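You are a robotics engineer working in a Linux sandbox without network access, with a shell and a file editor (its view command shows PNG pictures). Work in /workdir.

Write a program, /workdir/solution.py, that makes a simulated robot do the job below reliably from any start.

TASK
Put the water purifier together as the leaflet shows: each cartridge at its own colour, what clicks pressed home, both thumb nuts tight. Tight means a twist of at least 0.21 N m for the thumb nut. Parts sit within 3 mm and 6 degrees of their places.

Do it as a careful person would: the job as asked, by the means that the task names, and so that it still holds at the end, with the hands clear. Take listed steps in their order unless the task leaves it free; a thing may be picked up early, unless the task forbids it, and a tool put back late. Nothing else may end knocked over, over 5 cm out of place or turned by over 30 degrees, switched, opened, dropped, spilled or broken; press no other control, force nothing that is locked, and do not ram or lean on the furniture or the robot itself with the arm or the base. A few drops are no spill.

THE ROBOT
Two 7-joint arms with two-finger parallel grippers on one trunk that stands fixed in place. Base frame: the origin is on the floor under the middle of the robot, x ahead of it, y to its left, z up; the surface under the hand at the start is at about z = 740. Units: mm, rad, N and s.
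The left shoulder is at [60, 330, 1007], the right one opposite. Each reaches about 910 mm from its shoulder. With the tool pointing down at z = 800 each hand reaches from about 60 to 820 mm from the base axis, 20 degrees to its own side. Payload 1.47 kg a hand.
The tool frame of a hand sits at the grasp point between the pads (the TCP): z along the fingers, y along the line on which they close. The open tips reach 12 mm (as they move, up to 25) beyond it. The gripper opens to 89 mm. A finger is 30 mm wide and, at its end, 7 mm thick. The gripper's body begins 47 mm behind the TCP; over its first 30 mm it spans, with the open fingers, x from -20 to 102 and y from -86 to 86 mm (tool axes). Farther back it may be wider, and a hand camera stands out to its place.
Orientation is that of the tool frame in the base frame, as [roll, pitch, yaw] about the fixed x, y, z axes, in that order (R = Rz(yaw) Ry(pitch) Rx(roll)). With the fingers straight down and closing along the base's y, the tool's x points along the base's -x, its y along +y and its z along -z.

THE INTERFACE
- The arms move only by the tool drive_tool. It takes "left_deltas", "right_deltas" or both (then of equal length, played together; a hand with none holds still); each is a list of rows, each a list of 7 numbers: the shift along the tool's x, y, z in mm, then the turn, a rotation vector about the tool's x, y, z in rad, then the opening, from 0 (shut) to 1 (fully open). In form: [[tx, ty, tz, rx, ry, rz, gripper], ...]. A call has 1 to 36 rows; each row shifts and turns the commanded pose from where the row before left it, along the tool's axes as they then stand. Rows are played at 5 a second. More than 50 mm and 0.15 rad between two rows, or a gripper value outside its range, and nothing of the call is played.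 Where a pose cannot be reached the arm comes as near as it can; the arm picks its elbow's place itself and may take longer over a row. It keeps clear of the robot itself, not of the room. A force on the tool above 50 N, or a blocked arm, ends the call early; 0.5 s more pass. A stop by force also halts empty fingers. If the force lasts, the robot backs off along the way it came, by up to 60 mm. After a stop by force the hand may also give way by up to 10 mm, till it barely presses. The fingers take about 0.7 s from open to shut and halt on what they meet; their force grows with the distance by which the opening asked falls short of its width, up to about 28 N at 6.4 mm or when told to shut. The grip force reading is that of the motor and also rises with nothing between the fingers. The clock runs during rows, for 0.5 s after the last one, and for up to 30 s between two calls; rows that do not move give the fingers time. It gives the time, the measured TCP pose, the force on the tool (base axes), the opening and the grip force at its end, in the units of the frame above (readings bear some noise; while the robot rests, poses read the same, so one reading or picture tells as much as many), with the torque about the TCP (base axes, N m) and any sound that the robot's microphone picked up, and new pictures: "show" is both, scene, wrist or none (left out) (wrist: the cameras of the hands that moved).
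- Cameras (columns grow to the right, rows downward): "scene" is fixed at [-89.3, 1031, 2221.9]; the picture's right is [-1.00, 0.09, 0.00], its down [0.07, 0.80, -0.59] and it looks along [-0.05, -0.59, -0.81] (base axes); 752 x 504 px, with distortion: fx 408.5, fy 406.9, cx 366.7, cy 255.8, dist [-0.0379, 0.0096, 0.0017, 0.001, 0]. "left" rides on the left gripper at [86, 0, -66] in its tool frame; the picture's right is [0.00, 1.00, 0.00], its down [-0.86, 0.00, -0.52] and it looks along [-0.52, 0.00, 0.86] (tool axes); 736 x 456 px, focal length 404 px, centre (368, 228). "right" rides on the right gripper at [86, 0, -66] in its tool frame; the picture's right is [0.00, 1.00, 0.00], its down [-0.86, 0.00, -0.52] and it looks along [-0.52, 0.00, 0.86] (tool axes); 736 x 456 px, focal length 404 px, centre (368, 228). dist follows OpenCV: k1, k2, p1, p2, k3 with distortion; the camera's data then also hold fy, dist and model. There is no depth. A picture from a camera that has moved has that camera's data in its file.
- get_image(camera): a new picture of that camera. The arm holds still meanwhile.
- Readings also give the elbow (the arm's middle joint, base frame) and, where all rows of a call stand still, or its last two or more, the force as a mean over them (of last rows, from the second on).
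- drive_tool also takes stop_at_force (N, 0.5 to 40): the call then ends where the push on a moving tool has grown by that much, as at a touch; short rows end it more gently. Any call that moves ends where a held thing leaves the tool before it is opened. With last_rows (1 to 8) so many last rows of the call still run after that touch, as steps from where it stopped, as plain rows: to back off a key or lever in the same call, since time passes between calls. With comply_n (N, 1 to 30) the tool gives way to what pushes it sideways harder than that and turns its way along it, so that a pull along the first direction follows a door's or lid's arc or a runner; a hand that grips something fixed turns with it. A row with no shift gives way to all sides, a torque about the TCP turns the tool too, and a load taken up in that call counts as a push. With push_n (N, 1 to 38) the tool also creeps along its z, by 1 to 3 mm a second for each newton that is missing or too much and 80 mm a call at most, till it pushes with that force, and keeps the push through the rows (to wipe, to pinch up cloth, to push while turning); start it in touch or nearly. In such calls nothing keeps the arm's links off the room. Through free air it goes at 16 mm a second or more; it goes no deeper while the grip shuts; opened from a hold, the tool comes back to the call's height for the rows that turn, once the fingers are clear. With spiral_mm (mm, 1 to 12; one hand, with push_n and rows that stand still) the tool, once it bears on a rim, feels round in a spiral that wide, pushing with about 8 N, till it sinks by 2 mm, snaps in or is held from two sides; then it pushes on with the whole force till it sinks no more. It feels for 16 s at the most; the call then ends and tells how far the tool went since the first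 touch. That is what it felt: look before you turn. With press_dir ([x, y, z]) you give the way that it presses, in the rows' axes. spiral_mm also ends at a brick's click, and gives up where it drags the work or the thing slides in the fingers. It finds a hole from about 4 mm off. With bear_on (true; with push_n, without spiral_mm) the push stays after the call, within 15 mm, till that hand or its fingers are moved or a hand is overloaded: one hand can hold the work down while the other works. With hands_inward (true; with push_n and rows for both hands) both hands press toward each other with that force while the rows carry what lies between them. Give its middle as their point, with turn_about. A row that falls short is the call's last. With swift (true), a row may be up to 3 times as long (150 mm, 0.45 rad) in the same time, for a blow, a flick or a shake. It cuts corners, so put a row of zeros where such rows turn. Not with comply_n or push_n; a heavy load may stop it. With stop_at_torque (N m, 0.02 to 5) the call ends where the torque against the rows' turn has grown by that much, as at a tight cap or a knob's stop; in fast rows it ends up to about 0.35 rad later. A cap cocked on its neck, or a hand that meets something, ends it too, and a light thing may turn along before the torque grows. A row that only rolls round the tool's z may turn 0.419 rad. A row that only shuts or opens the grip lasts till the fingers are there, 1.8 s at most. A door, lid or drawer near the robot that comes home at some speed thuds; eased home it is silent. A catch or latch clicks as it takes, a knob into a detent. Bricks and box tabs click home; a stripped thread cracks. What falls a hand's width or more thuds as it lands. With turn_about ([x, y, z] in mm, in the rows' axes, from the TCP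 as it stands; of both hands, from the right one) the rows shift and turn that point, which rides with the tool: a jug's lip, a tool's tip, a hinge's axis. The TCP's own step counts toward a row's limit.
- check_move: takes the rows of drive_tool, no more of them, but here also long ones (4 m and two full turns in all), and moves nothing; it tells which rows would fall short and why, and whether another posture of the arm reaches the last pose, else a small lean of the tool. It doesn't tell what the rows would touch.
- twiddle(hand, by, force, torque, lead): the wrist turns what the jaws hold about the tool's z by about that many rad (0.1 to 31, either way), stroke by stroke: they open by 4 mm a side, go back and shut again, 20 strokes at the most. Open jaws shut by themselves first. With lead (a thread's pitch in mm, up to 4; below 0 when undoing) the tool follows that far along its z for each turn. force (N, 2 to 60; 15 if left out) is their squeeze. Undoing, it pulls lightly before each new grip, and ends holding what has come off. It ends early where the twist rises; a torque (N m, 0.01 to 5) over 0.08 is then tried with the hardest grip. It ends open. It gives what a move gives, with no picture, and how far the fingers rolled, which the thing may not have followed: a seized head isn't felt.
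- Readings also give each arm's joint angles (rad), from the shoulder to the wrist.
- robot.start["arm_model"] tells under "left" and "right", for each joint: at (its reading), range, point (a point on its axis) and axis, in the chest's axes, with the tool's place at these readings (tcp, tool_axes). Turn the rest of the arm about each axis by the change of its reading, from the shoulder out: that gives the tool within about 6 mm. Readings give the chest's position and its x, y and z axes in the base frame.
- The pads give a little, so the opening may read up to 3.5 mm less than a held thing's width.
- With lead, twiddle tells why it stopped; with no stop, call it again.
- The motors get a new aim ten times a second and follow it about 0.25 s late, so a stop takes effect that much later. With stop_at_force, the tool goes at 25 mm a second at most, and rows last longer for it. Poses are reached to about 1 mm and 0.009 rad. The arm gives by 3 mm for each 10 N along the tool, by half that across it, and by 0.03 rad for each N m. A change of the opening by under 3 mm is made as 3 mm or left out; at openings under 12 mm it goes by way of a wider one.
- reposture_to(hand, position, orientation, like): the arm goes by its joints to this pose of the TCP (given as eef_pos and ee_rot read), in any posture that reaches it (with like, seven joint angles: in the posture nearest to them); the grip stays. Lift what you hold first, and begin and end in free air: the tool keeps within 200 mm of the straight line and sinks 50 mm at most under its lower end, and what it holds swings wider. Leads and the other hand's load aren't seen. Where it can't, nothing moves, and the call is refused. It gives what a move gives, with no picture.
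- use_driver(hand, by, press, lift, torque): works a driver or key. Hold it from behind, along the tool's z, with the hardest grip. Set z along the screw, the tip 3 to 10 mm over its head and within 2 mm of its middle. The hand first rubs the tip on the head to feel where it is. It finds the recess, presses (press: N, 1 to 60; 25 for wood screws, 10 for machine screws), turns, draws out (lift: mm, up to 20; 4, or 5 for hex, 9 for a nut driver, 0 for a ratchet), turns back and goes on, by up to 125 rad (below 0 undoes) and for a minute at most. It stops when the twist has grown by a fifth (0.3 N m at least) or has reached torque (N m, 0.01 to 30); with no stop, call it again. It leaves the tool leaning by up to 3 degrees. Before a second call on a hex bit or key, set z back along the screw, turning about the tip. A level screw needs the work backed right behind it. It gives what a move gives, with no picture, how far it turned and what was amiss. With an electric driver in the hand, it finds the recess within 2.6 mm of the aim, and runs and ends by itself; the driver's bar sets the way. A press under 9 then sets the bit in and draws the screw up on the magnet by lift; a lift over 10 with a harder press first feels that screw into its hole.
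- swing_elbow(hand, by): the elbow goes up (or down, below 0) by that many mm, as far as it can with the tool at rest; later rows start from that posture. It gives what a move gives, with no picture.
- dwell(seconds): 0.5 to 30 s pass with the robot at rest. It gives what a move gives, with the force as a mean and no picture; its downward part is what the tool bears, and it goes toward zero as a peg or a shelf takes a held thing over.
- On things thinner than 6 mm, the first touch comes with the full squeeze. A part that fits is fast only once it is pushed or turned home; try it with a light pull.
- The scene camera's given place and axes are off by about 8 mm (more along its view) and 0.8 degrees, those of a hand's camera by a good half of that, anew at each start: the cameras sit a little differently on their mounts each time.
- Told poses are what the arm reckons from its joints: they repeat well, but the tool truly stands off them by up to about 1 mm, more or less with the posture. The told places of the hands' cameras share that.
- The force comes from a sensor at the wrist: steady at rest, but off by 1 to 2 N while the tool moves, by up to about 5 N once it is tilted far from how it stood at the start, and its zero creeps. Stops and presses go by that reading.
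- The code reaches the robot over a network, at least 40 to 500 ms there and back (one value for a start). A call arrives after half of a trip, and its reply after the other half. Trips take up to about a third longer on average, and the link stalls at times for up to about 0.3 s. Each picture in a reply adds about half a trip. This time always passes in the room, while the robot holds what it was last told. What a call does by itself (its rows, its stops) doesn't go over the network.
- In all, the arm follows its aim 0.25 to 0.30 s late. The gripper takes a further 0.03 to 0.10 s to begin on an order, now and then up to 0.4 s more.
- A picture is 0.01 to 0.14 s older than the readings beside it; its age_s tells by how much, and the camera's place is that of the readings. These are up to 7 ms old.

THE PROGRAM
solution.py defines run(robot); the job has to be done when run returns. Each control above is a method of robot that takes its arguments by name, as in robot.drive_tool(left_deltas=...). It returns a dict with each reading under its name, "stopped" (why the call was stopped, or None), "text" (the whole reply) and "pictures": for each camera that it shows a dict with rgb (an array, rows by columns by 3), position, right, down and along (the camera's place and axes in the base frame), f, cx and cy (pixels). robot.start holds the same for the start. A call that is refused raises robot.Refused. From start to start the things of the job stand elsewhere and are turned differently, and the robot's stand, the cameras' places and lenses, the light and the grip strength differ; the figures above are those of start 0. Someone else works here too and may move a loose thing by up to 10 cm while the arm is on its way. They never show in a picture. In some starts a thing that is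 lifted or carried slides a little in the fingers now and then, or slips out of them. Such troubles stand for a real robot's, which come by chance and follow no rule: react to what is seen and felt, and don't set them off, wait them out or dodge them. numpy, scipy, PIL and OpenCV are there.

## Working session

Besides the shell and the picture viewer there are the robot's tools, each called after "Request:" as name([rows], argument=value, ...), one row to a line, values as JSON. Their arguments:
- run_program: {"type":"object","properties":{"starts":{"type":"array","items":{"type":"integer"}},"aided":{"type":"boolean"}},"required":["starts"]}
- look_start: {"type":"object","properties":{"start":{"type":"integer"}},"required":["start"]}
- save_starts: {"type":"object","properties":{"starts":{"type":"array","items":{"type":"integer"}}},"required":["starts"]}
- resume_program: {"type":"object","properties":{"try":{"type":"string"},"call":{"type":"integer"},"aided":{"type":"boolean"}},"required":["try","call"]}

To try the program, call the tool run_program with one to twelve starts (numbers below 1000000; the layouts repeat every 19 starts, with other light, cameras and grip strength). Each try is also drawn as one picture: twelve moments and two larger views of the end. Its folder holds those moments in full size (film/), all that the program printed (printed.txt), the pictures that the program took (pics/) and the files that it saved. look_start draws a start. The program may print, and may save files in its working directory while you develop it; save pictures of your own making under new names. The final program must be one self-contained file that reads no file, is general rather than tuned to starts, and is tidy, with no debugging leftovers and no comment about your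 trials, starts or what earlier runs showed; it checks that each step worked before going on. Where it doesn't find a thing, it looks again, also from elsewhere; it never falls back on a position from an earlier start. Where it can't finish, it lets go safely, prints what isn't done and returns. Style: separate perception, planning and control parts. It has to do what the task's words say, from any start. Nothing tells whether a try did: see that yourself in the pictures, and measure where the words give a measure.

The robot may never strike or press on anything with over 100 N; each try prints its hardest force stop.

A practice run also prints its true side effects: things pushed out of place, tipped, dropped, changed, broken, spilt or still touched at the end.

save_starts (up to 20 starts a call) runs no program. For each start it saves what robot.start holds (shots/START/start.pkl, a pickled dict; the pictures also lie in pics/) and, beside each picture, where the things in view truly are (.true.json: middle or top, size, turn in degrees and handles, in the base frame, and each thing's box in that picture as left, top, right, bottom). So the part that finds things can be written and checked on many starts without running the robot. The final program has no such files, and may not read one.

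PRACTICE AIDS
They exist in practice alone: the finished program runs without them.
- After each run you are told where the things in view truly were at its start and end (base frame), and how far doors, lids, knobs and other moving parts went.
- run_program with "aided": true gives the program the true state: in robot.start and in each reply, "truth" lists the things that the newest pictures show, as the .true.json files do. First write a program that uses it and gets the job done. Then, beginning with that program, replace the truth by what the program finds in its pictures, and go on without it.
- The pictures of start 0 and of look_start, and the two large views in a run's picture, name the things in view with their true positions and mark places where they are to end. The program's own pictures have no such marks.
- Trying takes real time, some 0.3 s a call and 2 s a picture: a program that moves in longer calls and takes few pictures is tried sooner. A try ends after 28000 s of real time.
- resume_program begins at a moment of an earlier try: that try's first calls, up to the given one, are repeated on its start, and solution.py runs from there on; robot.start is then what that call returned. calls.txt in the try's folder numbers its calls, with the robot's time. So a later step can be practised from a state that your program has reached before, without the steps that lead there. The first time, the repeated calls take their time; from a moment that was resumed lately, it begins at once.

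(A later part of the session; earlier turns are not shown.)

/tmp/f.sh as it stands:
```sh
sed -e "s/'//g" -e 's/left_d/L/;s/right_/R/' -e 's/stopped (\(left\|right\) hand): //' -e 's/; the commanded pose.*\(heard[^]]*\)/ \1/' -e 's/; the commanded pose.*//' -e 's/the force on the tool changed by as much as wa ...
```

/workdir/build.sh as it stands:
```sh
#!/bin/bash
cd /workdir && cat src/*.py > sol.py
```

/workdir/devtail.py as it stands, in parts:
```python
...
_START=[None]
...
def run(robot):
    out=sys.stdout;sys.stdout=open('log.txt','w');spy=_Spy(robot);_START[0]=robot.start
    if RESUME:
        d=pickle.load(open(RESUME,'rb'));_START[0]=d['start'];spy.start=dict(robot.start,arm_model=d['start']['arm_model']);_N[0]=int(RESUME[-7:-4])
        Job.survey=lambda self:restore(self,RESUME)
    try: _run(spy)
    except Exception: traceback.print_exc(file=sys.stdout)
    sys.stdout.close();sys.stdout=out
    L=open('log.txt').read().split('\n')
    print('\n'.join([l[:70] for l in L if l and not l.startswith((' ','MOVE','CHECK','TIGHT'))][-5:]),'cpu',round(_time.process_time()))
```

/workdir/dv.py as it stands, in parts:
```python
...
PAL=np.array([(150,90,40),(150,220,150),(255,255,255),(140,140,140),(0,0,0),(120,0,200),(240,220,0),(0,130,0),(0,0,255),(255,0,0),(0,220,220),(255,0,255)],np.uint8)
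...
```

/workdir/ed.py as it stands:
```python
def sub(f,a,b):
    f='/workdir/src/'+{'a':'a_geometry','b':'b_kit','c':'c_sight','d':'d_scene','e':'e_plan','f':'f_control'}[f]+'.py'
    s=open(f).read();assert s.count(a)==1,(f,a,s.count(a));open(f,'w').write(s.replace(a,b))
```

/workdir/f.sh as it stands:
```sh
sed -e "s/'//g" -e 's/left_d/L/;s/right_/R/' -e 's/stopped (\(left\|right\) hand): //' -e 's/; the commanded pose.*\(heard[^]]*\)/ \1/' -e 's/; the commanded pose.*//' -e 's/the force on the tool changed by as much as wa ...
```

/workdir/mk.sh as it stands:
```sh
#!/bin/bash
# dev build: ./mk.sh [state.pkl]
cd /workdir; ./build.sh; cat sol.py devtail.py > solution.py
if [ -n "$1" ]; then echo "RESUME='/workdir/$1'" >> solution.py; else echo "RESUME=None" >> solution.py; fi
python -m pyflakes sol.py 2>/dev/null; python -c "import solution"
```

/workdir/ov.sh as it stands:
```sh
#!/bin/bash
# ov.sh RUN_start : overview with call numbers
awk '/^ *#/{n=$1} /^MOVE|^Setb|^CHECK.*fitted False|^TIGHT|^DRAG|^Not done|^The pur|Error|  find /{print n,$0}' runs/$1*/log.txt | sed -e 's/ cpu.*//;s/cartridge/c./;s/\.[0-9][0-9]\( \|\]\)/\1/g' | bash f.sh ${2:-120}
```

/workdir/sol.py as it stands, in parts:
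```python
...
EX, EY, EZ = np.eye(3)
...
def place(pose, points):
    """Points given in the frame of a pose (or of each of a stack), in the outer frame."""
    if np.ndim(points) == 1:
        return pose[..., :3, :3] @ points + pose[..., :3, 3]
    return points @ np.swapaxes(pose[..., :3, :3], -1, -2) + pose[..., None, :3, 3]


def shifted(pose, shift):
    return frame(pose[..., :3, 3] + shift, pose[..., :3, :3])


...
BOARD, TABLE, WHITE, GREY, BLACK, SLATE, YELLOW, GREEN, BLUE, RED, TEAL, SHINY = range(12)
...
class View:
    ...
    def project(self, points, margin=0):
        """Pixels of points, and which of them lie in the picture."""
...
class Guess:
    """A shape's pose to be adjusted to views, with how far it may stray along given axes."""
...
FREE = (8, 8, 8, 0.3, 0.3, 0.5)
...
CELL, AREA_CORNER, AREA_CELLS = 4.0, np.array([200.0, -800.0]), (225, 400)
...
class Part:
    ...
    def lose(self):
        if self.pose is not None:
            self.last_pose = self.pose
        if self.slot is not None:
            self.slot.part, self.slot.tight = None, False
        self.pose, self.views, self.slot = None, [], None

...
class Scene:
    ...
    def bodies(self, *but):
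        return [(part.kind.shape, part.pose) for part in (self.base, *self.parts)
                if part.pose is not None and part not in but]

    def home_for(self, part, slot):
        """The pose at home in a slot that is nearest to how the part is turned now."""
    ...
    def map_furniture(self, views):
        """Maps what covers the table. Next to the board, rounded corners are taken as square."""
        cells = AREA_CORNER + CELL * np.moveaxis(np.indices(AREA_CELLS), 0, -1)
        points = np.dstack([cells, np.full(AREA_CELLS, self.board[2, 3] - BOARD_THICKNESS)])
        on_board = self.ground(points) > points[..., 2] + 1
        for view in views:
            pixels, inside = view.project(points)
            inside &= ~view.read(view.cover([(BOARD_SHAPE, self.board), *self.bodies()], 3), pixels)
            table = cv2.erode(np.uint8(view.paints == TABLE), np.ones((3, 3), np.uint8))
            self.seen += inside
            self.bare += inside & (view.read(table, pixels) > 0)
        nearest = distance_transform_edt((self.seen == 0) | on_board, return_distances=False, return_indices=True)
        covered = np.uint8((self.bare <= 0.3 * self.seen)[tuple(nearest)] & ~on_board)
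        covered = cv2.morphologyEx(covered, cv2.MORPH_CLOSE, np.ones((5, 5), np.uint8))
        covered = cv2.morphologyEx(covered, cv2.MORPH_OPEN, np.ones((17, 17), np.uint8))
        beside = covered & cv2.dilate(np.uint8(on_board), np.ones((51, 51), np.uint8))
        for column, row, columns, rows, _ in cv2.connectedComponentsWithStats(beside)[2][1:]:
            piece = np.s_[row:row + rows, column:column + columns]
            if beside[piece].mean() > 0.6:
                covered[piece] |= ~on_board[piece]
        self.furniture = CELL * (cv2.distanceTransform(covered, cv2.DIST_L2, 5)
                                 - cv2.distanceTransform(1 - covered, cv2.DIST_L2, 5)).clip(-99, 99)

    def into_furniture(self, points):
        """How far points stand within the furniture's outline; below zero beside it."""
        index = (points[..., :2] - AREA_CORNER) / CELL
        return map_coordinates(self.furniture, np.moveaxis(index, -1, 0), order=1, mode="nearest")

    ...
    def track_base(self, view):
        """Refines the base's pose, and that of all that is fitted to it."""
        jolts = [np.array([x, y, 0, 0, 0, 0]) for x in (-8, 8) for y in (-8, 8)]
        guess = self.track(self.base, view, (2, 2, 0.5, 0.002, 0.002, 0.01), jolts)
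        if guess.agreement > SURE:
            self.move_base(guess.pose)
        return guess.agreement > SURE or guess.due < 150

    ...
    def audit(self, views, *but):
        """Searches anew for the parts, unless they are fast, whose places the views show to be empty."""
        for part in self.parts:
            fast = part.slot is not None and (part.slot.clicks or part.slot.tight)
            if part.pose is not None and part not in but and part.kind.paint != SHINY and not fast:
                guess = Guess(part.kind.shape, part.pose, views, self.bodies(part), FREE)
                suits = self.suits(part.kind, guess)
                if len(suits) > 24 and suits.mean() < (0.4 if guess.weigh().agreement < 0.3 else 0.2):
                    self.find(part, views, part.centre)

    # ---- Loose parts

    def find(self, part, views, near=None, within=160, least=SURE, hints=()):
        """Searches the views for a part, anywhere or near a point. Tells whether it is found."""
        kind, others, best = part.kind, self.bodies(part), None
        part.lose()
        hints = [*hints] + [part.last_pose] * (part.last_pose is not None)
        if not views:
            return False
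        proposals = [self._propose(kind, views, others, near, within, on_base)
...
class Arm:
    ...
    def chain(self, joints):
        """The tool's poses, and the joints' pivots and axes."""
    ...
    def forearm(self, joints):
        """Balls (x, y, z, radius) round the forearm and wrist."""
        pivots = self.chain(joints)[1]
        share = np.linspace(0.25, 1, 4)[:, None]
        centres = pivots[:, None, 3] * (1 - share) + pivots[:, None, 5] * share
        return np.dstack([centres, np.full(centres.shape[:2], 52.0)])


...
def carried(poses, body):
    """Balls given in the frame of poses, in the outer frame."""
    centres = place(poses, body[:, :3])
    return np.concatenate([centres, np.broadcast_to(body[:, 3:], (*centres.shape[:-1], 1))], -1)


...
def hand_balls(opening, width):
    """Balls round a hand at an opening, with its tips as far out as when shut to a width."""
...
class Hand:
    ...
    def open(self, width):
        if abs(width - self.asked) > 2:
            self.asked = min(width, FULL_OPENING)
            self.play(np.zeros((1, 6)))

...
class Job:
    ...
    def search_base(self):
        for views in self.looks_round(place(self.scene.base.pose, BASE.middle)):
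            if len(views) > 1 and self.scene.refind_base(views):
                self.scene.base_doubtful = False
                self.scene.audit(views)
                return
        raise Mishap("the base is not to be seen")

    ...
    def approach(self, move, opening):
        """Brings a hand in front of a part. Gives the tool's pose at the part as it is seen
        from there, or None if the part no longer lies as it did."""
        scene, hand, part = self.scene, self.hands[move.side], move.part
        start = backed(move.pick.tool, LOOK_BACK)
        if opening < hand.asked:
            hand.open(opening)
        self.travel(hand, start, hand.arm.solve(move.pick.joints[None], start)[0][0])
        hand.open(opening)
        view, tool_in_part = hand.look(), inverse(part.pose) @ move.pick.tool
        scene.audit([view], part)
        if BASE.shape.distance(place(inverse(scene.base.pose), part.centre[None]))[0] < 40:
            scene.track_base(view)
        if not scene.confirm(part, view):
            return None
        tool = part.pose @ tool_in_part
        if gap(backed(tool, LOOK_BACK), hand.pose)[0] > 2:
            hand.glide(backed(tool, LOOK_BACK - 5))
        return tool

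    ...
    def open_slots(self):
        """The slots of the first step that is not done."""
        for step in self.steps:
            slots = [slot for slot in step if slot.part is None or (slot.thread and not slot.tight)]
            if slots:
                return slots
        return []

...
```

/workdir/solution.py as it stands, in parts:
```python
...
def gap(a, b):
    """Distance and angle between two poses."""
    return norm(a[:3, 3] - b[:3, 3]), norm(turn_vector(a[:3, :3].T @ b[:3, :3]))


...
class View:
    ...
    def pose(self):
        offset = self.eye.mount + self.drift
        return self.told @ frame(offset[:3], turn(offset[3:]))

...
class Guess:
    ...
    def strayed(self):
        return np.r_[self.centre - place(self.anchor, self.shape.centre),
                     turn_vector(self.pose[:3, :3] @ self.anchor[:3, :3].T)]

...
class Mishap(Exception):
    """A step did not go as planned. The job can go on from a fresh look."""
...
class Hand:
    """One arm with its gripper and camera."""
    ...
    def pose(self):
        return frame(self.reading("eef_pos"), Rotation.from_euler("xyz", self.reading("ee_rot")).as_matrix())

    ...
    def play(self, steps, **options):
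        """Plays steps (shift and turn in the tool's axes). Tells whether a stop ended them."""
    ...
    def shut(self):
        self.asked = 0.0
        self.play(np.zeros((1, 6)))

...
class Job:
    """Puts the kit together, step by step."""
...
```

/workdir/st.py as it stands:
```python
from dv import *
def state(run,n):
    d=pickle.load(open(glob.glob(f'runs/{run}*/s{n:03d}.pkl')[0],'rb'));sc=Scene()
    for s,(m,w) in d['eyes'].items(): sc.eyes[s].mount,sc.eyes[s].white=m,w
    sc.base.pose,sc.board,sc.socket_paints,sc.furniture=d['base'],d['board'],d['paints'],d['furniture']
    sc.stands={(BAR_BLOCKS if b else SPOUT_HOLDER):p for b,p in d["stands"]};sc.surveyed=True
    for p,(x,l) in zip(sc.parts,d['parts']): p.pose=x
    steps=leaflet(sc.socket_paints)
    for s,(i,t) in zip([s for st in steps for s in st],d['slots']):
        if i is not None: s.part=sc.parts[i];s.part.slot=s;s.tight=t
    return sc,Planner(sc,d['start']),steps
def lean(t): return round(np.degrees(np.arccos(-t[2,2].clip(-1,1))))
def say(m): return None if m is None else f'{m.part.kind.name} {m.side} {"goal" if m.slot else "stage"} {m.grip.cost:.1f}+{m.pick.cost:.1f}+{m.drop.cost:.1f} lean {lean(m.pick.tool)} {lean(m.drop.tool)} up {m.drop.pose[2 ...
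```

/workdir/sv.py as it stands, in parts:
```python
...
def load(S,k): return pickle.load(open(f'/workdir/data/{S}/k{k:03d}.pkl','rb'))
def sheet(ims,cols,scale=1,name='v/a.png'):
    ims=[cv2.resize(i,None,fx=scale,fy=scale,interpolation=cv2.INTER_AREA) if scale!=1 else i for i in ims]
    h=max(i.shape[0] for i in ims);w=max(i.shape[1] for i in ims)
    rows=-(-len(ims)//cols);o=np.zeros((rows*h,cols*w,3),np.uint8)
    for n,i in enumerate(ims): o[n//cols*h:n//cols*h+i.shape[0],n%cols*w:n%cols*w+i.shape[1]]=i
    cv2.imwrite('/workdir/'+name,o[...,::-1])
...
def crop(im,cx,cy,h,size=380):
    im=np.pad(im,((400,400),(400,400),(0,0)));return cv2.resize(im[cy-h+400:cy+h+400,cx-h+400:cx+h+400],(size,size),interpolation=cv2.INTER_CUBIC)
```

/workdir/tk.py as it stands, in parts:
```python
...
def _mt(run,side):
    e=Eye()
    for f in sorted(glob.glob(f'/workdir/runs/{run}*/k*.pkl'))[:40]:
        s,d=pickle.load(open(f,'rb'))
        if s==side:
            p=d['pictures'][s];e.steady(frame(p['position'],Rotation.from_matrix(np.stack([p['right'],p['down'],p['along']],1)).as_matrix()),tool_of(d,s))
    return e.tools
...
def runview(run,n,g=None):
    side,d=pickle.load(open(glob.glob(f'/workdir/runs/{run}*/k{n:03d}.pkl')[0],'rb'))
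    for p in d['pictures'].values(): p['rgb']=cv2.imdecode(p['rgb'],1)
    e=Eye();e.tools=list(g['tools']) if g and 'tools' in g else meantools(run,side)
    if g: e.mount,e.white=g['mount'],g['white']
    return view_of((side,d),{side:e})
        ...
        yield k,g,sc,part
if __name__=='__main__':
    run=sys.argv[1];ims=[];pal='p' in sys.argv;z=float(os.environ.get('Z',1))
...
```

Request:
look_start(start=52)

```text
t: 0.0
left_eef_pos: [417.1, 198.9, 1072.6]
left_ee_rot: [-3.138, -0.003, -3.138]
left_contact_force: [0.0, 0.0, 0.0]
left_wrist_torque: [0.0, 0.0, 0.0]
left_gripper_width: 88.8
left_grip_force: 0.1
left_joint angles: [1.491, -0.588, -0.853, 2.053, -0.428, 1.51, -2.381]
left_elbow: [89.0, 466.0, 1270.0]
right_eef_pos: [450.3, -107.4, 1050.7]
right_ee_rot: [-3.141, 0.0, 3.14]
right_contact_force: [0.0, 0.0, 0.0]
right_wrist_torque: [0.0, 0.0, 0.0]
right_gripper_width: 88.8
right_grip_force: 0.0
right_joint angles: [0.539, -0.103, -0.019, 1.915, -0.002, 1.33, -2.621]
right_elbow: [78.9, -319.9, 1304.0]
chest position: [-0.0, 0.2, 1007.1]
chest axes: [[1.0, -0.0004, 0.0], [0.0004, 1.0, 0.0], [0.0, 0.0, 1.0]]
pictures: runs/033_start52/pics/000_scene.png, runs/033_start52/pics/000_right.png, runs/033_start52/pics/000_left.png
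```

```bash
cd /workdir && python -c "
from PIL import Image
a=Image.open('runs/033_start52/pics/000_scene.png');print(a.size)
b=Image.open('runs/032_start52/film/11_1071s.png')
c=b.crop((40,140,300,400)).resize((780,780),Image.LANCZOS)
o=Image.new('RGB',(1540,780));o.paste(a,(0,0));o.paste(c,(760,0));o.save('v/a.png')"; cat runs/033_start52/pics/000_scene.true.json 2>/dev/null | head -c 600
```

```text
(752, 504)
```

View /workdir/v/a.png

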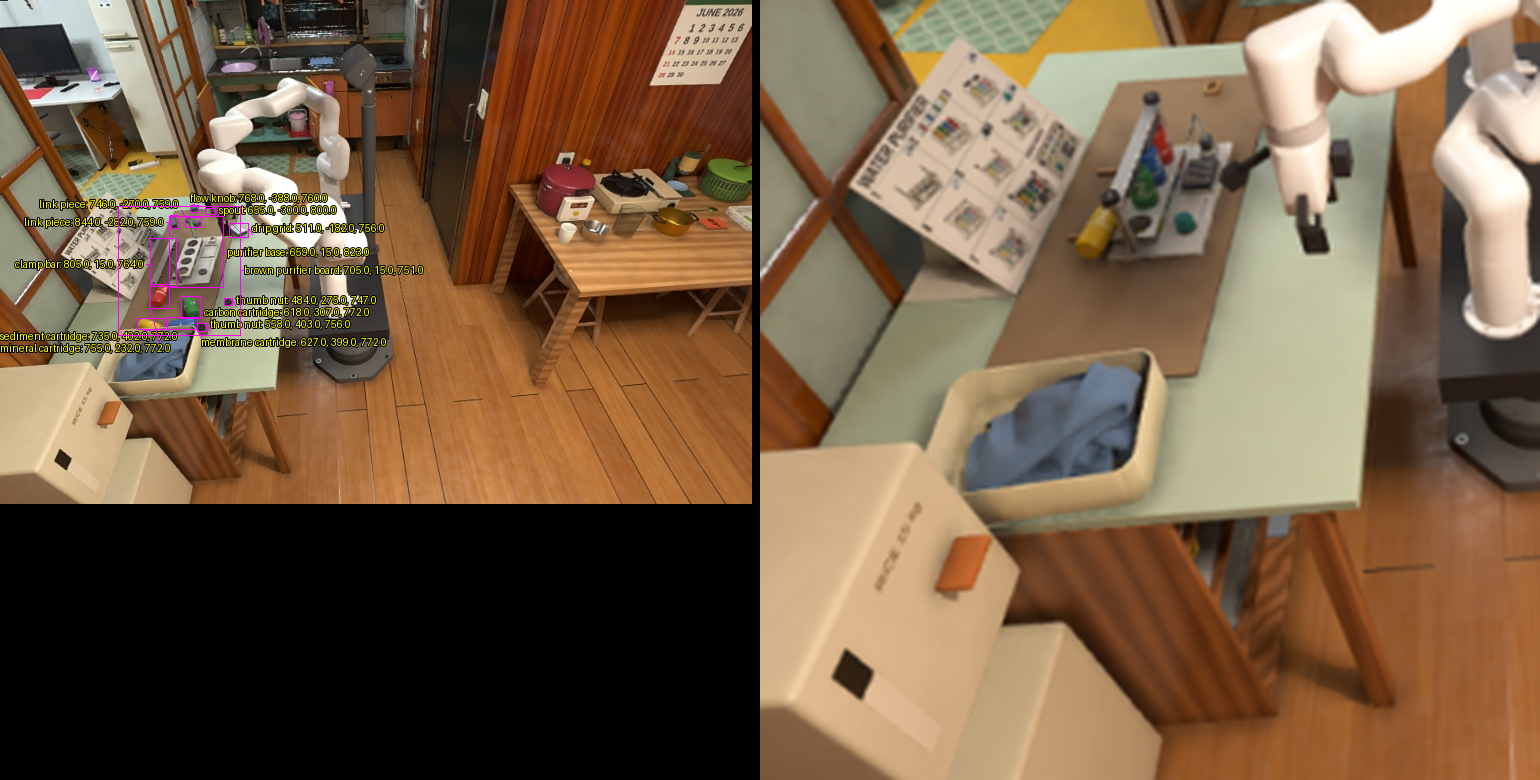

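```bash
cd /workdir && cat > t38.py <<'E'
from st import *
np.set_printoptions(precision=0,suppress=True,linewidth=200)
sc,pl,steps=state('032_start52',365)
arm=pl.arms['left']
# furniture outline near the basket
for y in range(420,520,12):
    print(y,''.join('#' if sc.into_furniture(np.array([[x,y,0.]]))[0]>0 else '.' for x in range(480,900,6)))
def show(name,q,w,pos=None):
    t=arm.chain(np.array([q]))[0][0]
    if pos is not None: t[:3,3]=pos
    b=carried(t[None],hand_balls(w,w))[0];loc=hand_balls(w,w)
    d=sc.into_furniture(b[:,:3])+b[:,3];h=b[:,2]-b[:,3]-740
    idx=np.flatnonzero(d>-15);idx=idx[np.argsort(h[idx])][:3]
    print(name,'tcp',t[:3,3],'z',t[:3,2]*100,'x',t[:3,0]*100)
    for i in idx: print('    ',loc[i],b[i,:3],'depth',round(d[i]),'height',round(h[i]))
    fa=arm.forearm(np.array([q]))[0];print('    forearm',fa[:,:3].tolist() and fa[-1,:3],'elbow',arm.chain(np.array([q]))[1][0,3])
show('367',[-0.31,0.15,-0.07,2.31,0.92,0.69,1.19],42,[531.3,433.4,849.3])
show('379',[-0.26,0.12,0.13,2.44,1.35,0.22,1.38],47,[536.7,409.7,834.8])
show('031/369',[-0.31,0.15,-0.07,2.31,0.92,0.69,1.19],47,[545.9,418.4,814.5])
E
python t38.py
```

```text
420 ......................................................................
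432 ..................................####################................
444 ..................................#####################...............
456 ..................................#########################...........
468 ..................................##########################..........
480 ..................................###########################.........
492 ............................##################################........
504 ............................###################################.......
516 ...........####################################################.......
367 tcp [531. 433. 849.] z [ 36. -39. -85.] x [-56.  63. -53.]
     [  6.  62. -52.   7.] [556. 499. 891.] depth -10 height 144
     [  6.  58. -68.   7.] [547. 503. 904.] depth -6 height 157
     [  0.  26. -92.  27.] [518. 487. 927.] depth -12 height 160
    forearm [ 406.  467. 1072.] elbow [ 150.  363. 1289.]
379 tcp [537. 410. 835.] z [ 52. -16. -84.] x [-79.  29. -55.]
    forearm [ 397.  375. 1048.] elbow [ 146.  346. 1292.]
031/369 tcp [546. 418. 814.] z [ 36. -39. -85.] x [-56.  63. -53.]
     [   0.   22. -116.   31.] [521. 479. 913.] depth -13 height 142
     [   0.   18. -142.   35.] [509. 486. 935.] depth -11 height 160
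    forearm [ 406.  467. 1072.] elbow [ 150.  363. 1289.]
```

```bash
cd /workdir && ls runs/031_start52/k0[0-2]*.pkl | xargs -n1 basename | tr '\n' ' '; cat > t39.py <<'E'
from tk import *
from st import state
run=sys.argv[1]
n0=int(sorted(glob.glob(f'runs/{run}*/s*.pkl'))[0][-7:-4])
sc,pl,steps=state(run,n0)
d=pickle.load(open(sorted(glob.glob(f'runs/{run}*/s*.pkl'))[0],'rb'))
views=[]
for f in sorted(glob.glob(f'runs/{run}*/k*.pkl')):
    n=int(f[-7:-4])
    if n>n0: break
    side=pickle.load(open(f,'rb'))[0]
    v=runview(run,n,dict(mount=d['eyes'][side][0],white=d['eyes'][side][1]));v.n=n;v.side=side;views.append(v)
ims=[]
pts=np.argwhere((sc.furniture>0)&(sc.furniture<=4.1))*CELL+AREA_CORNER
pts=np.c_[pts,np.full(len(pts),740.)]
for v in views:
    if v.side!='left' or not v.project(np.array([[620,470,740.]]))[1][0]: continue
    im=v.image.copy();pal=PAL[v.paints].copy()
    px,ins=v.project(pts)
    for p in px[ins].astype(int):
        cv2.circle(im,tuple(p),1,(255,0,255),-1);cv2.circle(pal,tuple(p),1,(255,0,255),-1)
    cv2.putText(im,str(v.n),(5,20),0,.7,(255,255,0),2)
    ims+=[cv2.resize(im,None,fx=.66,fy=.66,interpolation=cv2.INTER_AREA),cv2.resize(pal,None,fx=.66,fy=.66,interpolation=cv2.INTER_AREA)]
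sheet(ims[0::2]+ims[1::2],len(ims)//2)
E
python t39.py 031_start52
```

```text
k003.pkl k005.pkl k007.pkl k009.pkl k011.pkl k013.pkl k016.pkl k018.pkl k020.pkl k022.pkl k024.pkl k026.pkl 
```

View /workdir/v/a.png

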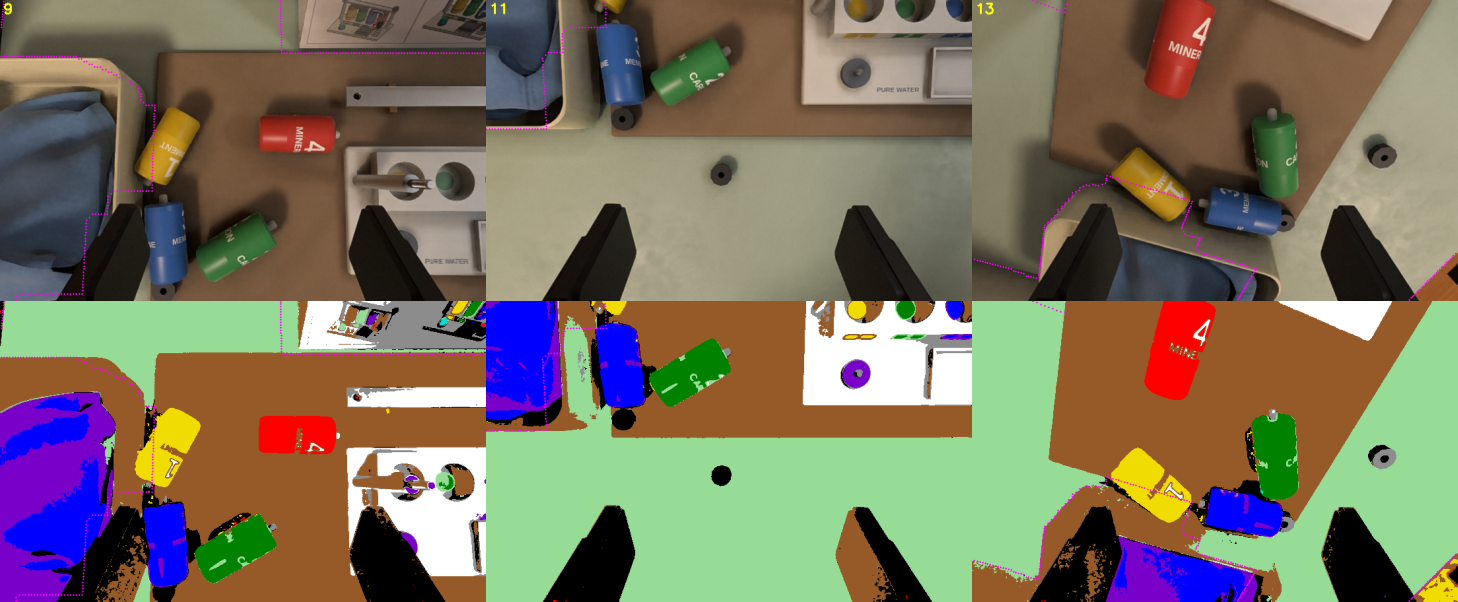

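```bash
cd /workdir && cat > t40.py <<'E'
from tk import *
from st import state
def survey_views(run):
    f0=sorted(glob.glob(f'runs/{run}*/s[0-9]*.pkl'))[0];n0=int(f0[-7:-4])
    sc,pl,steps=state(run,n0);d=pickle.load(open(f0,'rb'));views=[]
    for f in sorted(glob.glob(f'runs/{run}*/k*.pkl')):
        n=int(f[-7:-4])
        if n>n0: break
        side=pickle.load(open(f,'rb'))[0]
        v=runview(run,n,dict(mount=d['eyes'][side][0],white=d['eyes'][side][1]));v.n=n;v.side=side;views.append(v)
    return sc,views
if __name__=='__main__':
    ims=[]
    for run in sys.argv[1:]:
        sc,views=survey_views(run)
        poses=[p.pose for p in sc.parts]
        for p in sc.parts: p.pose=None
        sc.map_furniture(views)
        r=(sc.bare/np.maximum(sc.seen,1))
        im=np.zeros((*AREA_CELLS,3),np.uint8);im[...,1]=r*200;im[sc.seen==0]=(60,60,110)
        im[(sc.furniture>0),0]=220
        for p,x in zip(sc.parts,poses):
            if x is not None:
                for c in ((place(x,p.kind.skin)[:,:2]-AREA_CORNER)/CELL).astype(int): im[c[0],c[1]]=(255,255,255)
        im=np.ascontiguousarray(im[::-1,::-1]);cv2.putText(im,run[-2:],(5,20),0,.6,(255,255,0),2);ims.append(im)
    sheet(ims,4)
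E
export OMP_NUM_THREADS=1; python t40.py 031_start5{1,2,3,4,5,6,7,8} 030_start4{3,4,6,7,8,9} 030_start50
```

```text
(no output)
```

View /workdir/v/a.png

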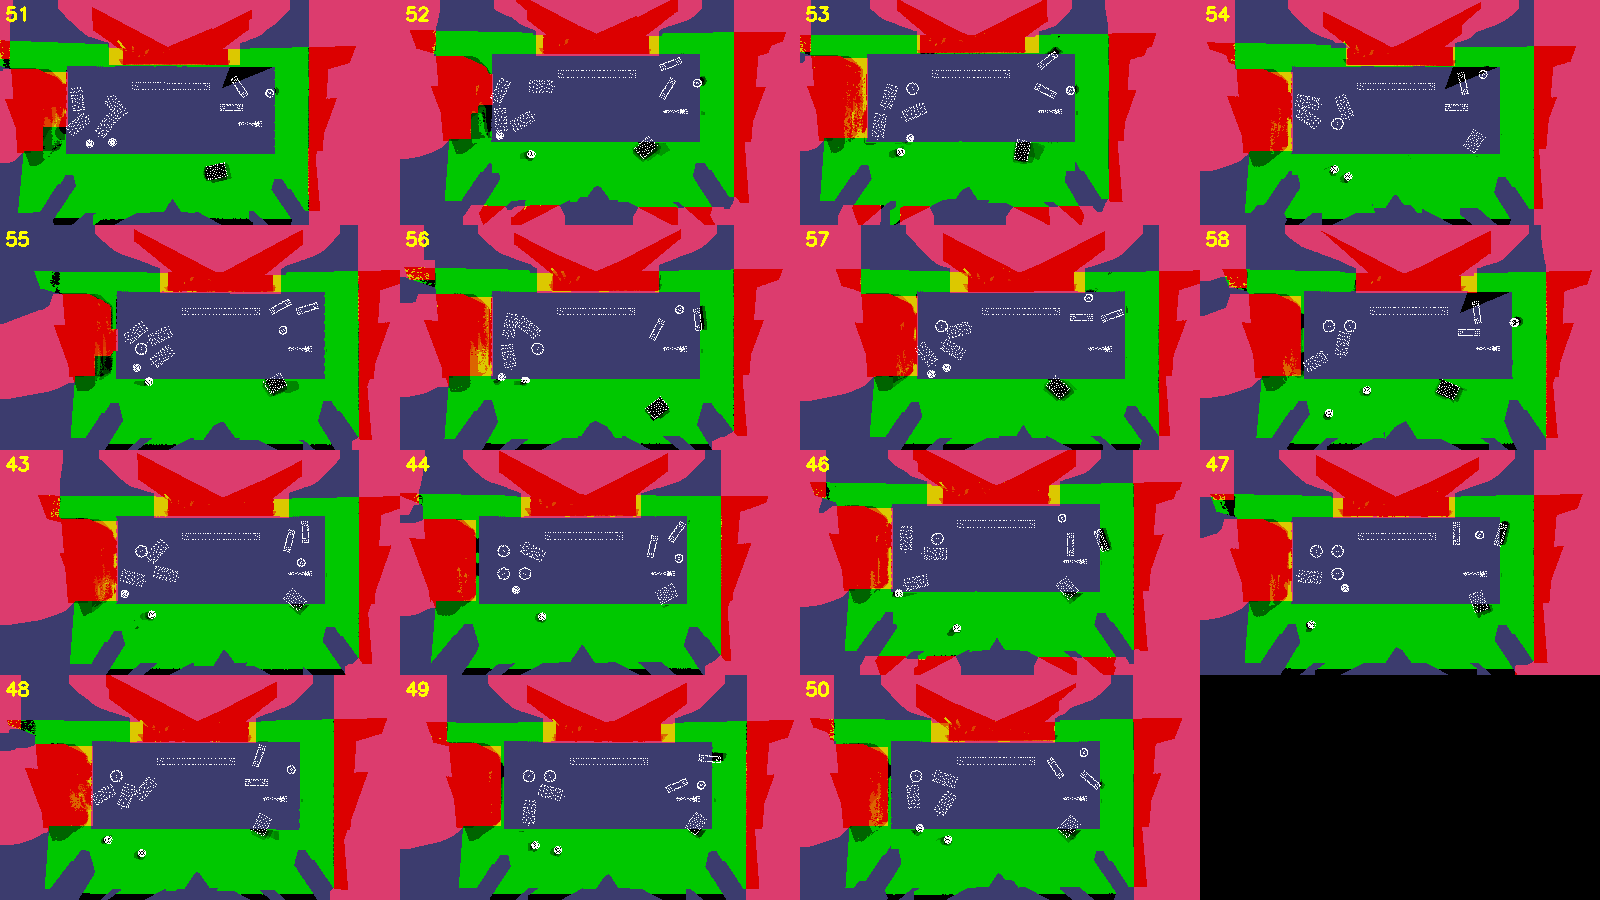

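```bash
cd /workdir && cat > e1.py <<'E'
from ed import sub
sub('d','''        beside = covered & cv2.dilate(np.uint8(on_board), np.ones((51, 51), np.uint8))
        for column, row, columns, rows, _ in cv2.connectedComponentsWithStats(beside)[2][1:]:
            piece = np.s_[row:row + rows, column:column + columns]
            if beside[piece].mean() > 0.6:
                covered[piece] |= ~on_board[piece]
''','''        for margin in ((51, 1), (1, 91)):
            beside = covered & cv2.dilate(np.uint8(on_board), np.ones(margin, np.uint8))
            for column, row, columns, rows, _ in cv2.connectedComponentsWithStats(beside)[2][1:]:
                piece = np.s_[row:row + rows, column:column + columns]
                if beside[piece].mean() > 0.6:
                    covered[piece] |= ~on_board[piece]
''')
sub('d','''    # ---- Loose parts
''','''    def inspect(self, views):
        """Counts the fitted parts as lost whose places the views show none of their paint at."""
        for part in self.parts:
            if part.slot is not None and part.kind.paint != SHINY:
                suits = self.suits(part.kind, Guess(part.kind.shape, part.pose, views, self.bodies(part), FREE))
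                if len(suits) > 17 and suits.mean() < 0.15:
                    part.lose()

    # ---- Loose parts
'''.replace("Counts the fitted parts as lost whose places the views show none of their paint at.","Counts a fitted part as lost if the views show none of its paint where it should be."))
sub('f','''        scene.track_base(view)
        home = scene.home_for(part, slot)
        part.pose = shifted(home, slot.thread * EZ)
''','''        if scene.track_base(view):
            scene.inspect([view])
        home = scene.home_for(part, slot)
        part.pose = shifted(home, slot.thread * EZ)
''')
sub('f','''                self.scene.audit(views)
        return not self.open_slots()''','''                self.scene.audit(views)
                self.scene.inspect(views)
        return not self.open_slots()''')
E
python e1.py && ./build.sh && export OMP_NUM_THREADS=1 && python t40.py 031_start5{1,2,3,4,5,6,7,8} 030_start4{3,4,6,7,8,9} 030_start50
```

```text
(no output)
```

View /workdir/v/a.png

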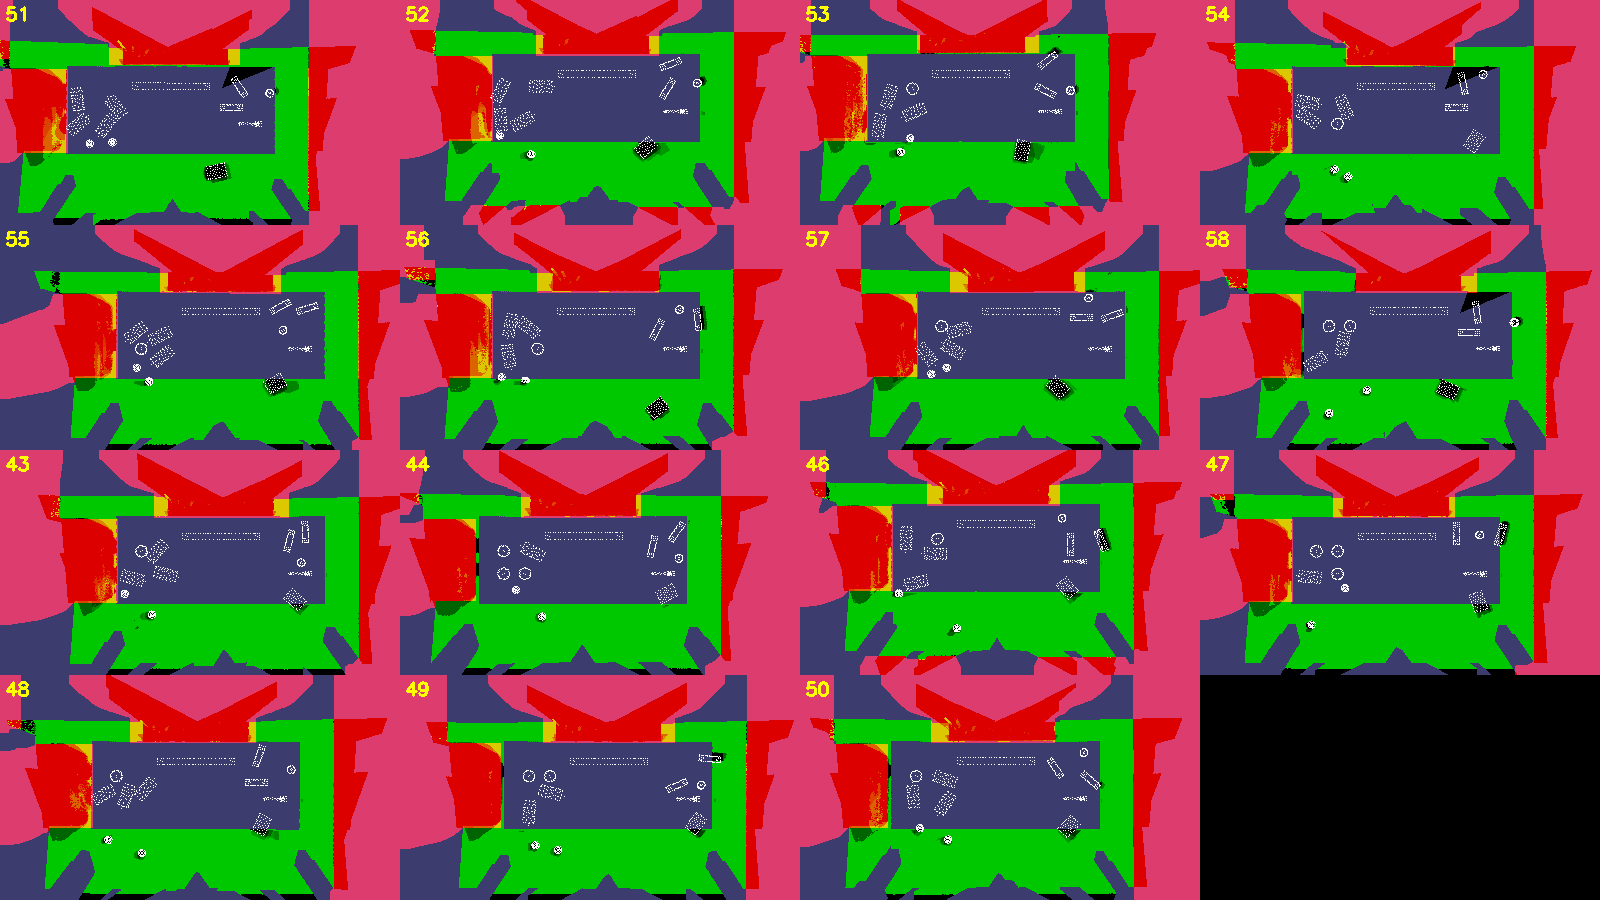

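```bash
cd /workdir && for d in runs/0[23]*_start*; do [ -f $d/log.txt ] && grep -H "^Setback" $d/log.txt | sed 's/runs.//;s/.log.txt:Setback//' ; done | cut -c1-110 | tail -50; ls runs | tr '\n' ' ' | tail -c 900
```

```text
029_start41: the right hand fell short by 31 mm
029_start41: the right hand fell short by 31 mm
029_start41: the right hand fell short by 31 mm
029_start41: the right hand fell short by 31 mm
029_start41: the right hand fell short by 31 mm
029_start41: the right hand fell short by 31 mm
029_start41: the right hand fell short by 31 mm
029_start41: the right hand fell short by 31 mm
029_start41: the right hand fell short by 31 mm
029_start41: the right hand fell short by 30 mm
029_start41: the right hand fell short by 31 mm
029_start41: the right hand fell short by 31 mm
029_start41: the right hand fell short by 30 mm
029_start41: the right hand fell short by 31 mm
029_start41: the right hand fell short by 31 mm
029_start41: the right hand fell short by 31 mm
029_start41: the right hand fell short by 31 mm
029_start41: the right hand fell short by 31 mm
029_start41: the right hand fell short by 31 mm
029_start41: the right hand fell short by 31 mm
029_start41: the right hand fell short by 30 mm
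029_start41: the right hand fell short by 31 mm
029_start42: a finger met something on its way to the bar
029_start42: the fingers did not close on the bar
029_start42: the fingers did not close on the bar
029_start42: the fingers did not close on the bar
029_start42: the fingers did not close on the bar
029_start42: the fingers did not close on the bar
029_start42: no way to take the bar
029_start42: the fingers did not close on the bar
029_start42: the fingers did not close on the bar
029_start42: the fingers did not close on the bar
029_start45: a finger met something on its way to the blue cartridge
029_start45: a finger met something on its way to the blue cartridge
029_start45: stopped in row 5 (right hand): the held thing left the tool; the commanded pose is now the measur
029_start45: stopped in row 1 (left hand): the held thing left the tool; the commanded pose is now the measure
030_start43: stopped (right hand): the held thing left the tool; the commanded pose is now the measured one
030_start43: the fingers did not close on the thumb nut
030_start47: the bar would not go in
030_start49: stopped (right hand): the held thing left the tool; the commanded pose is now the measured one
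031_start52: a finger met something on its way to the yellow cartridge
031_start52: a finger met something on its way to the blue cartridge
031_start52: a finger met something on its way to the yellow cartridge
031_start52: the blue cartridge is not in the hand as it should be
031_start52: no way to take the bar
031_start52: a finger met something on its way to the thumb nut
031_start53: the knob is not in the hand as it should be
031_start58: stopped in row 5 (right hand): the held thing left the tool; the commanded pose is now the measur
032_start52: the left hand met something on its way
032_start52: the left hand fell short by 13 mm
002_start1 003_start0 004_start0 005_start0 006_start9 007_start9 008_start6 008_start9 009_start6 011_start6 012_start6 013_start6 014_start6 015_start6 016_start6 017_start6 018_start6 019_start19 019_start20 019_start21 019_start22 019_start23 019_start24 019_start25 019_start26 019_start27 019_start28 019_start29 019_start30 020_start19 020_start24 020_start27 020_start31 020_start32 020_start33 020_start34 020_start35 020_start36 020_start37 021_start25 022_start25 023_start25 024_start25 025_start25 026_start25 027_start25 028_start25 029_start38 029_start39 029_start40 029_start41 029_start42 029_start45 030_start43 030_start44 030_start46 030_start47 030_start48 030_start49 030_start50 031_start51 031_start52 031_start53 031_start54 031_start55 031_start56 031_start57 031_start58 032_start52 033_start52 
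```

```bash
cd /workdir && for d in runs/019_* runs/020_* runs/029_* runs/030_* runs/031_*; do awk -v d=${d#runs/} '/^MOVE/{m=$2" "$3" "$4} /^Setback.*(left the tool|not in the hand)/{print d, m, (/left the tool/?"LEFT":"notinhand")}' $d/log.txt 2>/dev/null | uniq -c; done; for r in 030_start43 030_start49 031_start58 031_start53; do echo == $r; ./ov.sh $r 130 | grep -A4 -B1 "left the tool\|not in the hand"; done
```

```text
      1 029_start40 grid right goal LEFT
      1 029_start45 knob right goal LEFT
      1 029_start45 knob left stage LEFT
      1 030_start43 link right goal LEFT
      1 030_start49 thumb nut right LEFT
      1 031_start52 blue cartridge left notinhand
      1 031_start53 knob right goal notinhand
      1 031_start58 bar right goal LEFT
== 030_start43
#155 MOVE link right goal cost 0+0+0.4 lean 10 10 from [ 772 -421 759] to [ 646 -144.9 851.9 ]
#165 Setback: the held thing left the tool
#171 find link True [ 759 -335 759] up [-0. -0. 1.] agree 0.93
#171 MOVE link right goal cost 0+0+0.4 lean 10 10 from [ 759 -335 759] to [ 646 -144.9 851.9 ]
#187 MOVE bar right goal cost 1.7+0.1+0.3 lean 14 11 from [755 -85 764] to [645 -85 872]
#208 MOVE thumb nut left goal cost 0+0+0.3 lean 0 0 from [441 190 747] to [646 54 877]
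== 030_start49
#245 MOVE thumb nut right goal cost 0+1.3+0 lean 0 0 from [399 167 747] to [ 645 -176 877]
#256 Setback: the held thing left the tool
#265 find thumb nut True [516 52 759] up [-0 0 0.9 ] agree 0.94
#265 MOVE thumb nut right goal cost 0+0.7+0.4 lean 6 20 from [516 52 759] to [ 645 -176 877]
#327 TIGHT True
#327 MOVE knob right goal cost 0+0+0.5 lean 0 0 from [ 659 -405 760] to [566 54 766]
== 031_start58
#143 MOVE bar right goal cost 1.7+0.1+0.2 lean 14 11 from [755 -35.6 764] to [646 -35 872]
#150 Setback: stopped in row 5: the held thing left the tool
#158 find bar True [760 -35 763] up [-0. -0. 1.] agree 0.99
#158 MOVE bar right goal cost 1.7+0.4+0.2 lean 14 11 from [760 -35 763] to [646 -35 872]
#177 MOVE thumb nut left goal cost 0+0+0.2 lean 0 0 from [438 131 747] to [646 104.1 877]
#240 TIGHT True
== 031_start53
#362 MOVE knob right goal cost 0+0.1+4.1 lean 12 20 from [ 737 -281 760] to [614 206 768]
#374 Setback: the knob is not in the hand as it should be
#387 find knob True [378. 39 751] up [0. 0. 1.] agree 0.96
#387 MOVE knob left goal cost 0+0+0.5 lean 0 0 from [378. 39 751] to [614 206 768]
#406 MOVE spout right goal cost 0+0+0 lean 3 0 from [ 654 -200 801] to [616 -5 762]
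#437 The purifier is put together.
```

```bash
cd /workdir && cat > e1.py <<'E'
from ed import sub
sub('f','''        jolts = [np.array([0, 0, z, 0, 0, 0]) for z in (5, 10, 16)]
''','''        jolts = [np.array([0, 0, z, 0, 0, 0]) for z in (5, 10, 16, -slot.thread) if z]
''')
sub('f','''        amiss = guess.strayed()
''','''        amiss = guess.strayed()
        amiss[2] -= np.clip(amiss[2], -slot.thread, 0)
''')
E
python e1.py
cat > sab.py <<'E'

# ---- practice harness for recoveries (not in the final file)
_DROP=set(DROP);_FORGET=set(FORGET)
def _key(kind): return kind.name.split()[-1]
_swing=Hand.swing
_rng=[None]
def _sw(self,target,posture):
    if _rng[0] is None: _rng[0]=np.random.default_rng(int(abs(_START[0]['left_eef_pos'][0])*10)+SEED)
    if self.part is not None and _key(self.part.kind) in _DROP and gap(self.pose,target)[0]>60:
        _DROP.discard(_key(self.part.kind))
        f=_rng[0].uniform(0.05,0.95)
        q=self.joints+(posture-self.joints)*f
        _swing(self,self.arm.chain(q[None])[0][0],q)
        print('LETGO',self.part.kind.name,round(f,2),self.pose[:3,3])
        self.open(self.width+12);self.play(np.zeros((3,6)));self.shut()
        raise Mishap('test: let go')
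    _swing(self,target,posture)
Hand.swing=_sw
_ad0=Job.advance
def _ad2(self,slots):
    _ad0(self,slots)
    for p in self.scene.parts:
        if p.slot is not None and _key(p.kind) in _FORGET and (p.slot.tight or not p.slot.thread):
            _FORGET.discard(_key(p.kind));print('FORGET',p.kind.name);p.lose()
Job.advance=_ad2
E
cat > mks.sh <<'E'
#!/bin/bash
# mks.sh "drop kinds" "forget kinds" [seed] [state]
./mk.sh $4; echo "DROP='$1'.split();FORGET='$2'.split();SEED=${3:-0}" >> solution.py; cat sab.py >> solution.py; python -c "import solution"
E
chmod +x mks.sh; sed -i 's/\^DRAG|/^DRAG|^LETGO|^FORGET|/' ov.sh; sed -i "s/'MOVE','CHECK','TIGHT'/'MOVE','CHECK','TIGHT','LETGO','FORGET','Setback: test'/" devtail.py; ./mks.sh "" "cartridge link bar nut knob grid spout"
```

```text
(no output)
```

Request:
run_program(starts=[55,52])

```text
start 55: the program ran to its end; ended at 1135 s after 554 calls; force stops 0; side effects: none; picture: runs/034_start55/film.png
truly, at the start (base frame, mm): clamp bar middle [755.0, -85.0, 764.0], turned -90.0 degrees; drip grid middle [466.0, -301.0, 757.0], turned 118.0 degrees; sediment cartridge middle [667.0, 260.0, 772.0], turned -141.0 degrees; carbon cartridge middle [573.0, 154.0, 772.0], turned 38.0 degrees; membrane cartridge middle [605.0, 235.0, 799.0], turned -90.0 degrees; mineral cartridge middle [655.0, 164.0, 772.0], turned -155.0 degrees; link piece middle [774.0, -321.0, 759.0], turned -62.0 degrees; link piece middle [767.0, -429.0, 759.0], turned 108.0 degrees; thumb nut middle [476.0, 202.0, 752.0], turned -171.0 degrees; thumb nut middle [529.0, 253.0, 756.0], turned 93.0 degrees; spout middle [605.0, -400.0, 800.0], turned -90.0 degrees; flow knob middle [680.0, -332.0, 760.0], turned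 -5.0 degrees; purifier base middle [608.0, -85.0, 823.0], turned -90.0 degrees; brown purifier board middle [655.0, -85.0, 751.0], turned -90.0 degrees
truly, at the end (base frame, mm): clamp bar middle [646.0, -86.0, 874.0], turned 90.0 degrees; drip grid middle [565.0, -129.0, 771.0], turned -90.0 degrees; sediment cartridge middle [646.0, 5.0, 811.0], turned -26.0 degrees; carbon cartridge middle [646.0, -55.0, 811.0], turned 121.0 degrees; membrane cartridge middle [646.0, -115.0, 812.0], turned -46.0 degrees; mineral cartridge middle [646.0, -175.0, 811.0], turned -29.0 degrees; link piece middle [646.0, -145.0, 861.0], turned 90.0 degrees; link piece middle [646.0, -25.0, 861.0], turned -90.0 degrees; thumb nut middle [646.0, -225.0, 885.0], turned 64.0 degrees; thumb nut middle [646.0, 55.0, 885.0], turned 131.0 degrees; spout middle [566.0, -173.0, 814.0], turned -90.0 degrees; flow knob middle [566.0, 5.0, 778.0], turned 133.0 degrees
truly, parts that move: rice bin lever slides from 0 (shut) to 40 (open) mm: -0 at the start, -0 to -0 on the way, -0 at the end; hall end sliding door slides from 660 (shut) to 0 (open) mm: 0 at the start, 0 to 0 on the way, 0 at the end
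Setback: the fingers did not close on the link
The purifier is put together. cpu 72

start 52: the program ran to its end; ended at 1242 s after 615 calls; force stops 0; side effects: none; picture: runs/034_start52/film.png
truly, at the start (base frame, mm): clamp bar middle [805.0, 15.0, 764.0], turned -90.0 degrees; drip grid middle [511.0, -182.0, 756.0], turned -47.0 degrees; sediment cartridge middle [735.0, 402.0, 772.0], turned 62.0 degrees; carbon cartridge middle [618.0, 307.0, 772.0], turned 30.0 degrees; membrane cartridge middle [627.0, 399.0, 772.0], turned -84.0 degrees; mineral cartridge middle [755.0, 232.0, 772.0], turned -1.0 degrees; link piece middle [746.0, -270.0, 759.0], turned 149.0 degrees; link piece middle [844.0, -282.0, 759.0], turned 111.0 degrees; thumb nut middle [484.0, 275.0, 747.0], turned 157.0 degrees; thumb nut middle [558.0, 403.0, 756.0], turned 166.0 degrees; spout middle [655.0, -300.0, 800.0], turned -90.0 degrees; flow knob middle [768.0, -388.0, 760.0], turned 68.0 degrees; purifier base middle [659.0, 15.0, 823.0], turned -90.0 degrees; brown purifier board middle [705.0, 15.0, 751.0], turned -90.0 degrees
truly, at the end (base frame, mm): clamp bar middle [696.0, 14.0, 874.0], turned -90.0 degrees; drip grid middle [617.0, -32.0, 771.0], turned 90.0 degrees; sediment cartridge middle [696.0, 104.0, 812.0], turned -53.0 degrees; carbon cartridge middle [696.0, 44.0, 812.0], turned 22.0 degrees; membrane cartridge middle [696.0, -16.0, 811.0], turned 40.0 degrees; mineral cartridge middle [697.0, -76.0, 811.0], turned 98.0 degrees; link piece middle [696.0, -46.0, 861.0], turned -90.0 degrees; link piece middle [696.0, 74.0, 861.0], turned 90.0 degrees; thumb nut middle [696.0, 154.0, 885.0], turned 171.0 degrees; thumb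 nut middle [697.0, -126.0, 885.0], turned -25.0 degrees; spout middle [617.0, -74.0, 814.0], turned -90.0 degrees; flow knob middle [616.0, 104.0, 778.0], turned 129.0 degrees
truly, parts that move: rice bin lever slides from 0 (shut) to 40 (open) mm: -0 at the start, -0 to -0 on the way, -0 at the end; hall end sliding door slides from 660 (shut) to 0 (open) mm: 0 at the start, 0 to 0 on the way, 0 at the end
DRAG blue cartridge left cost -5.0 lean 0 from [627.03 397.31 772.11] 
The purifier is put together. cpu 89
```

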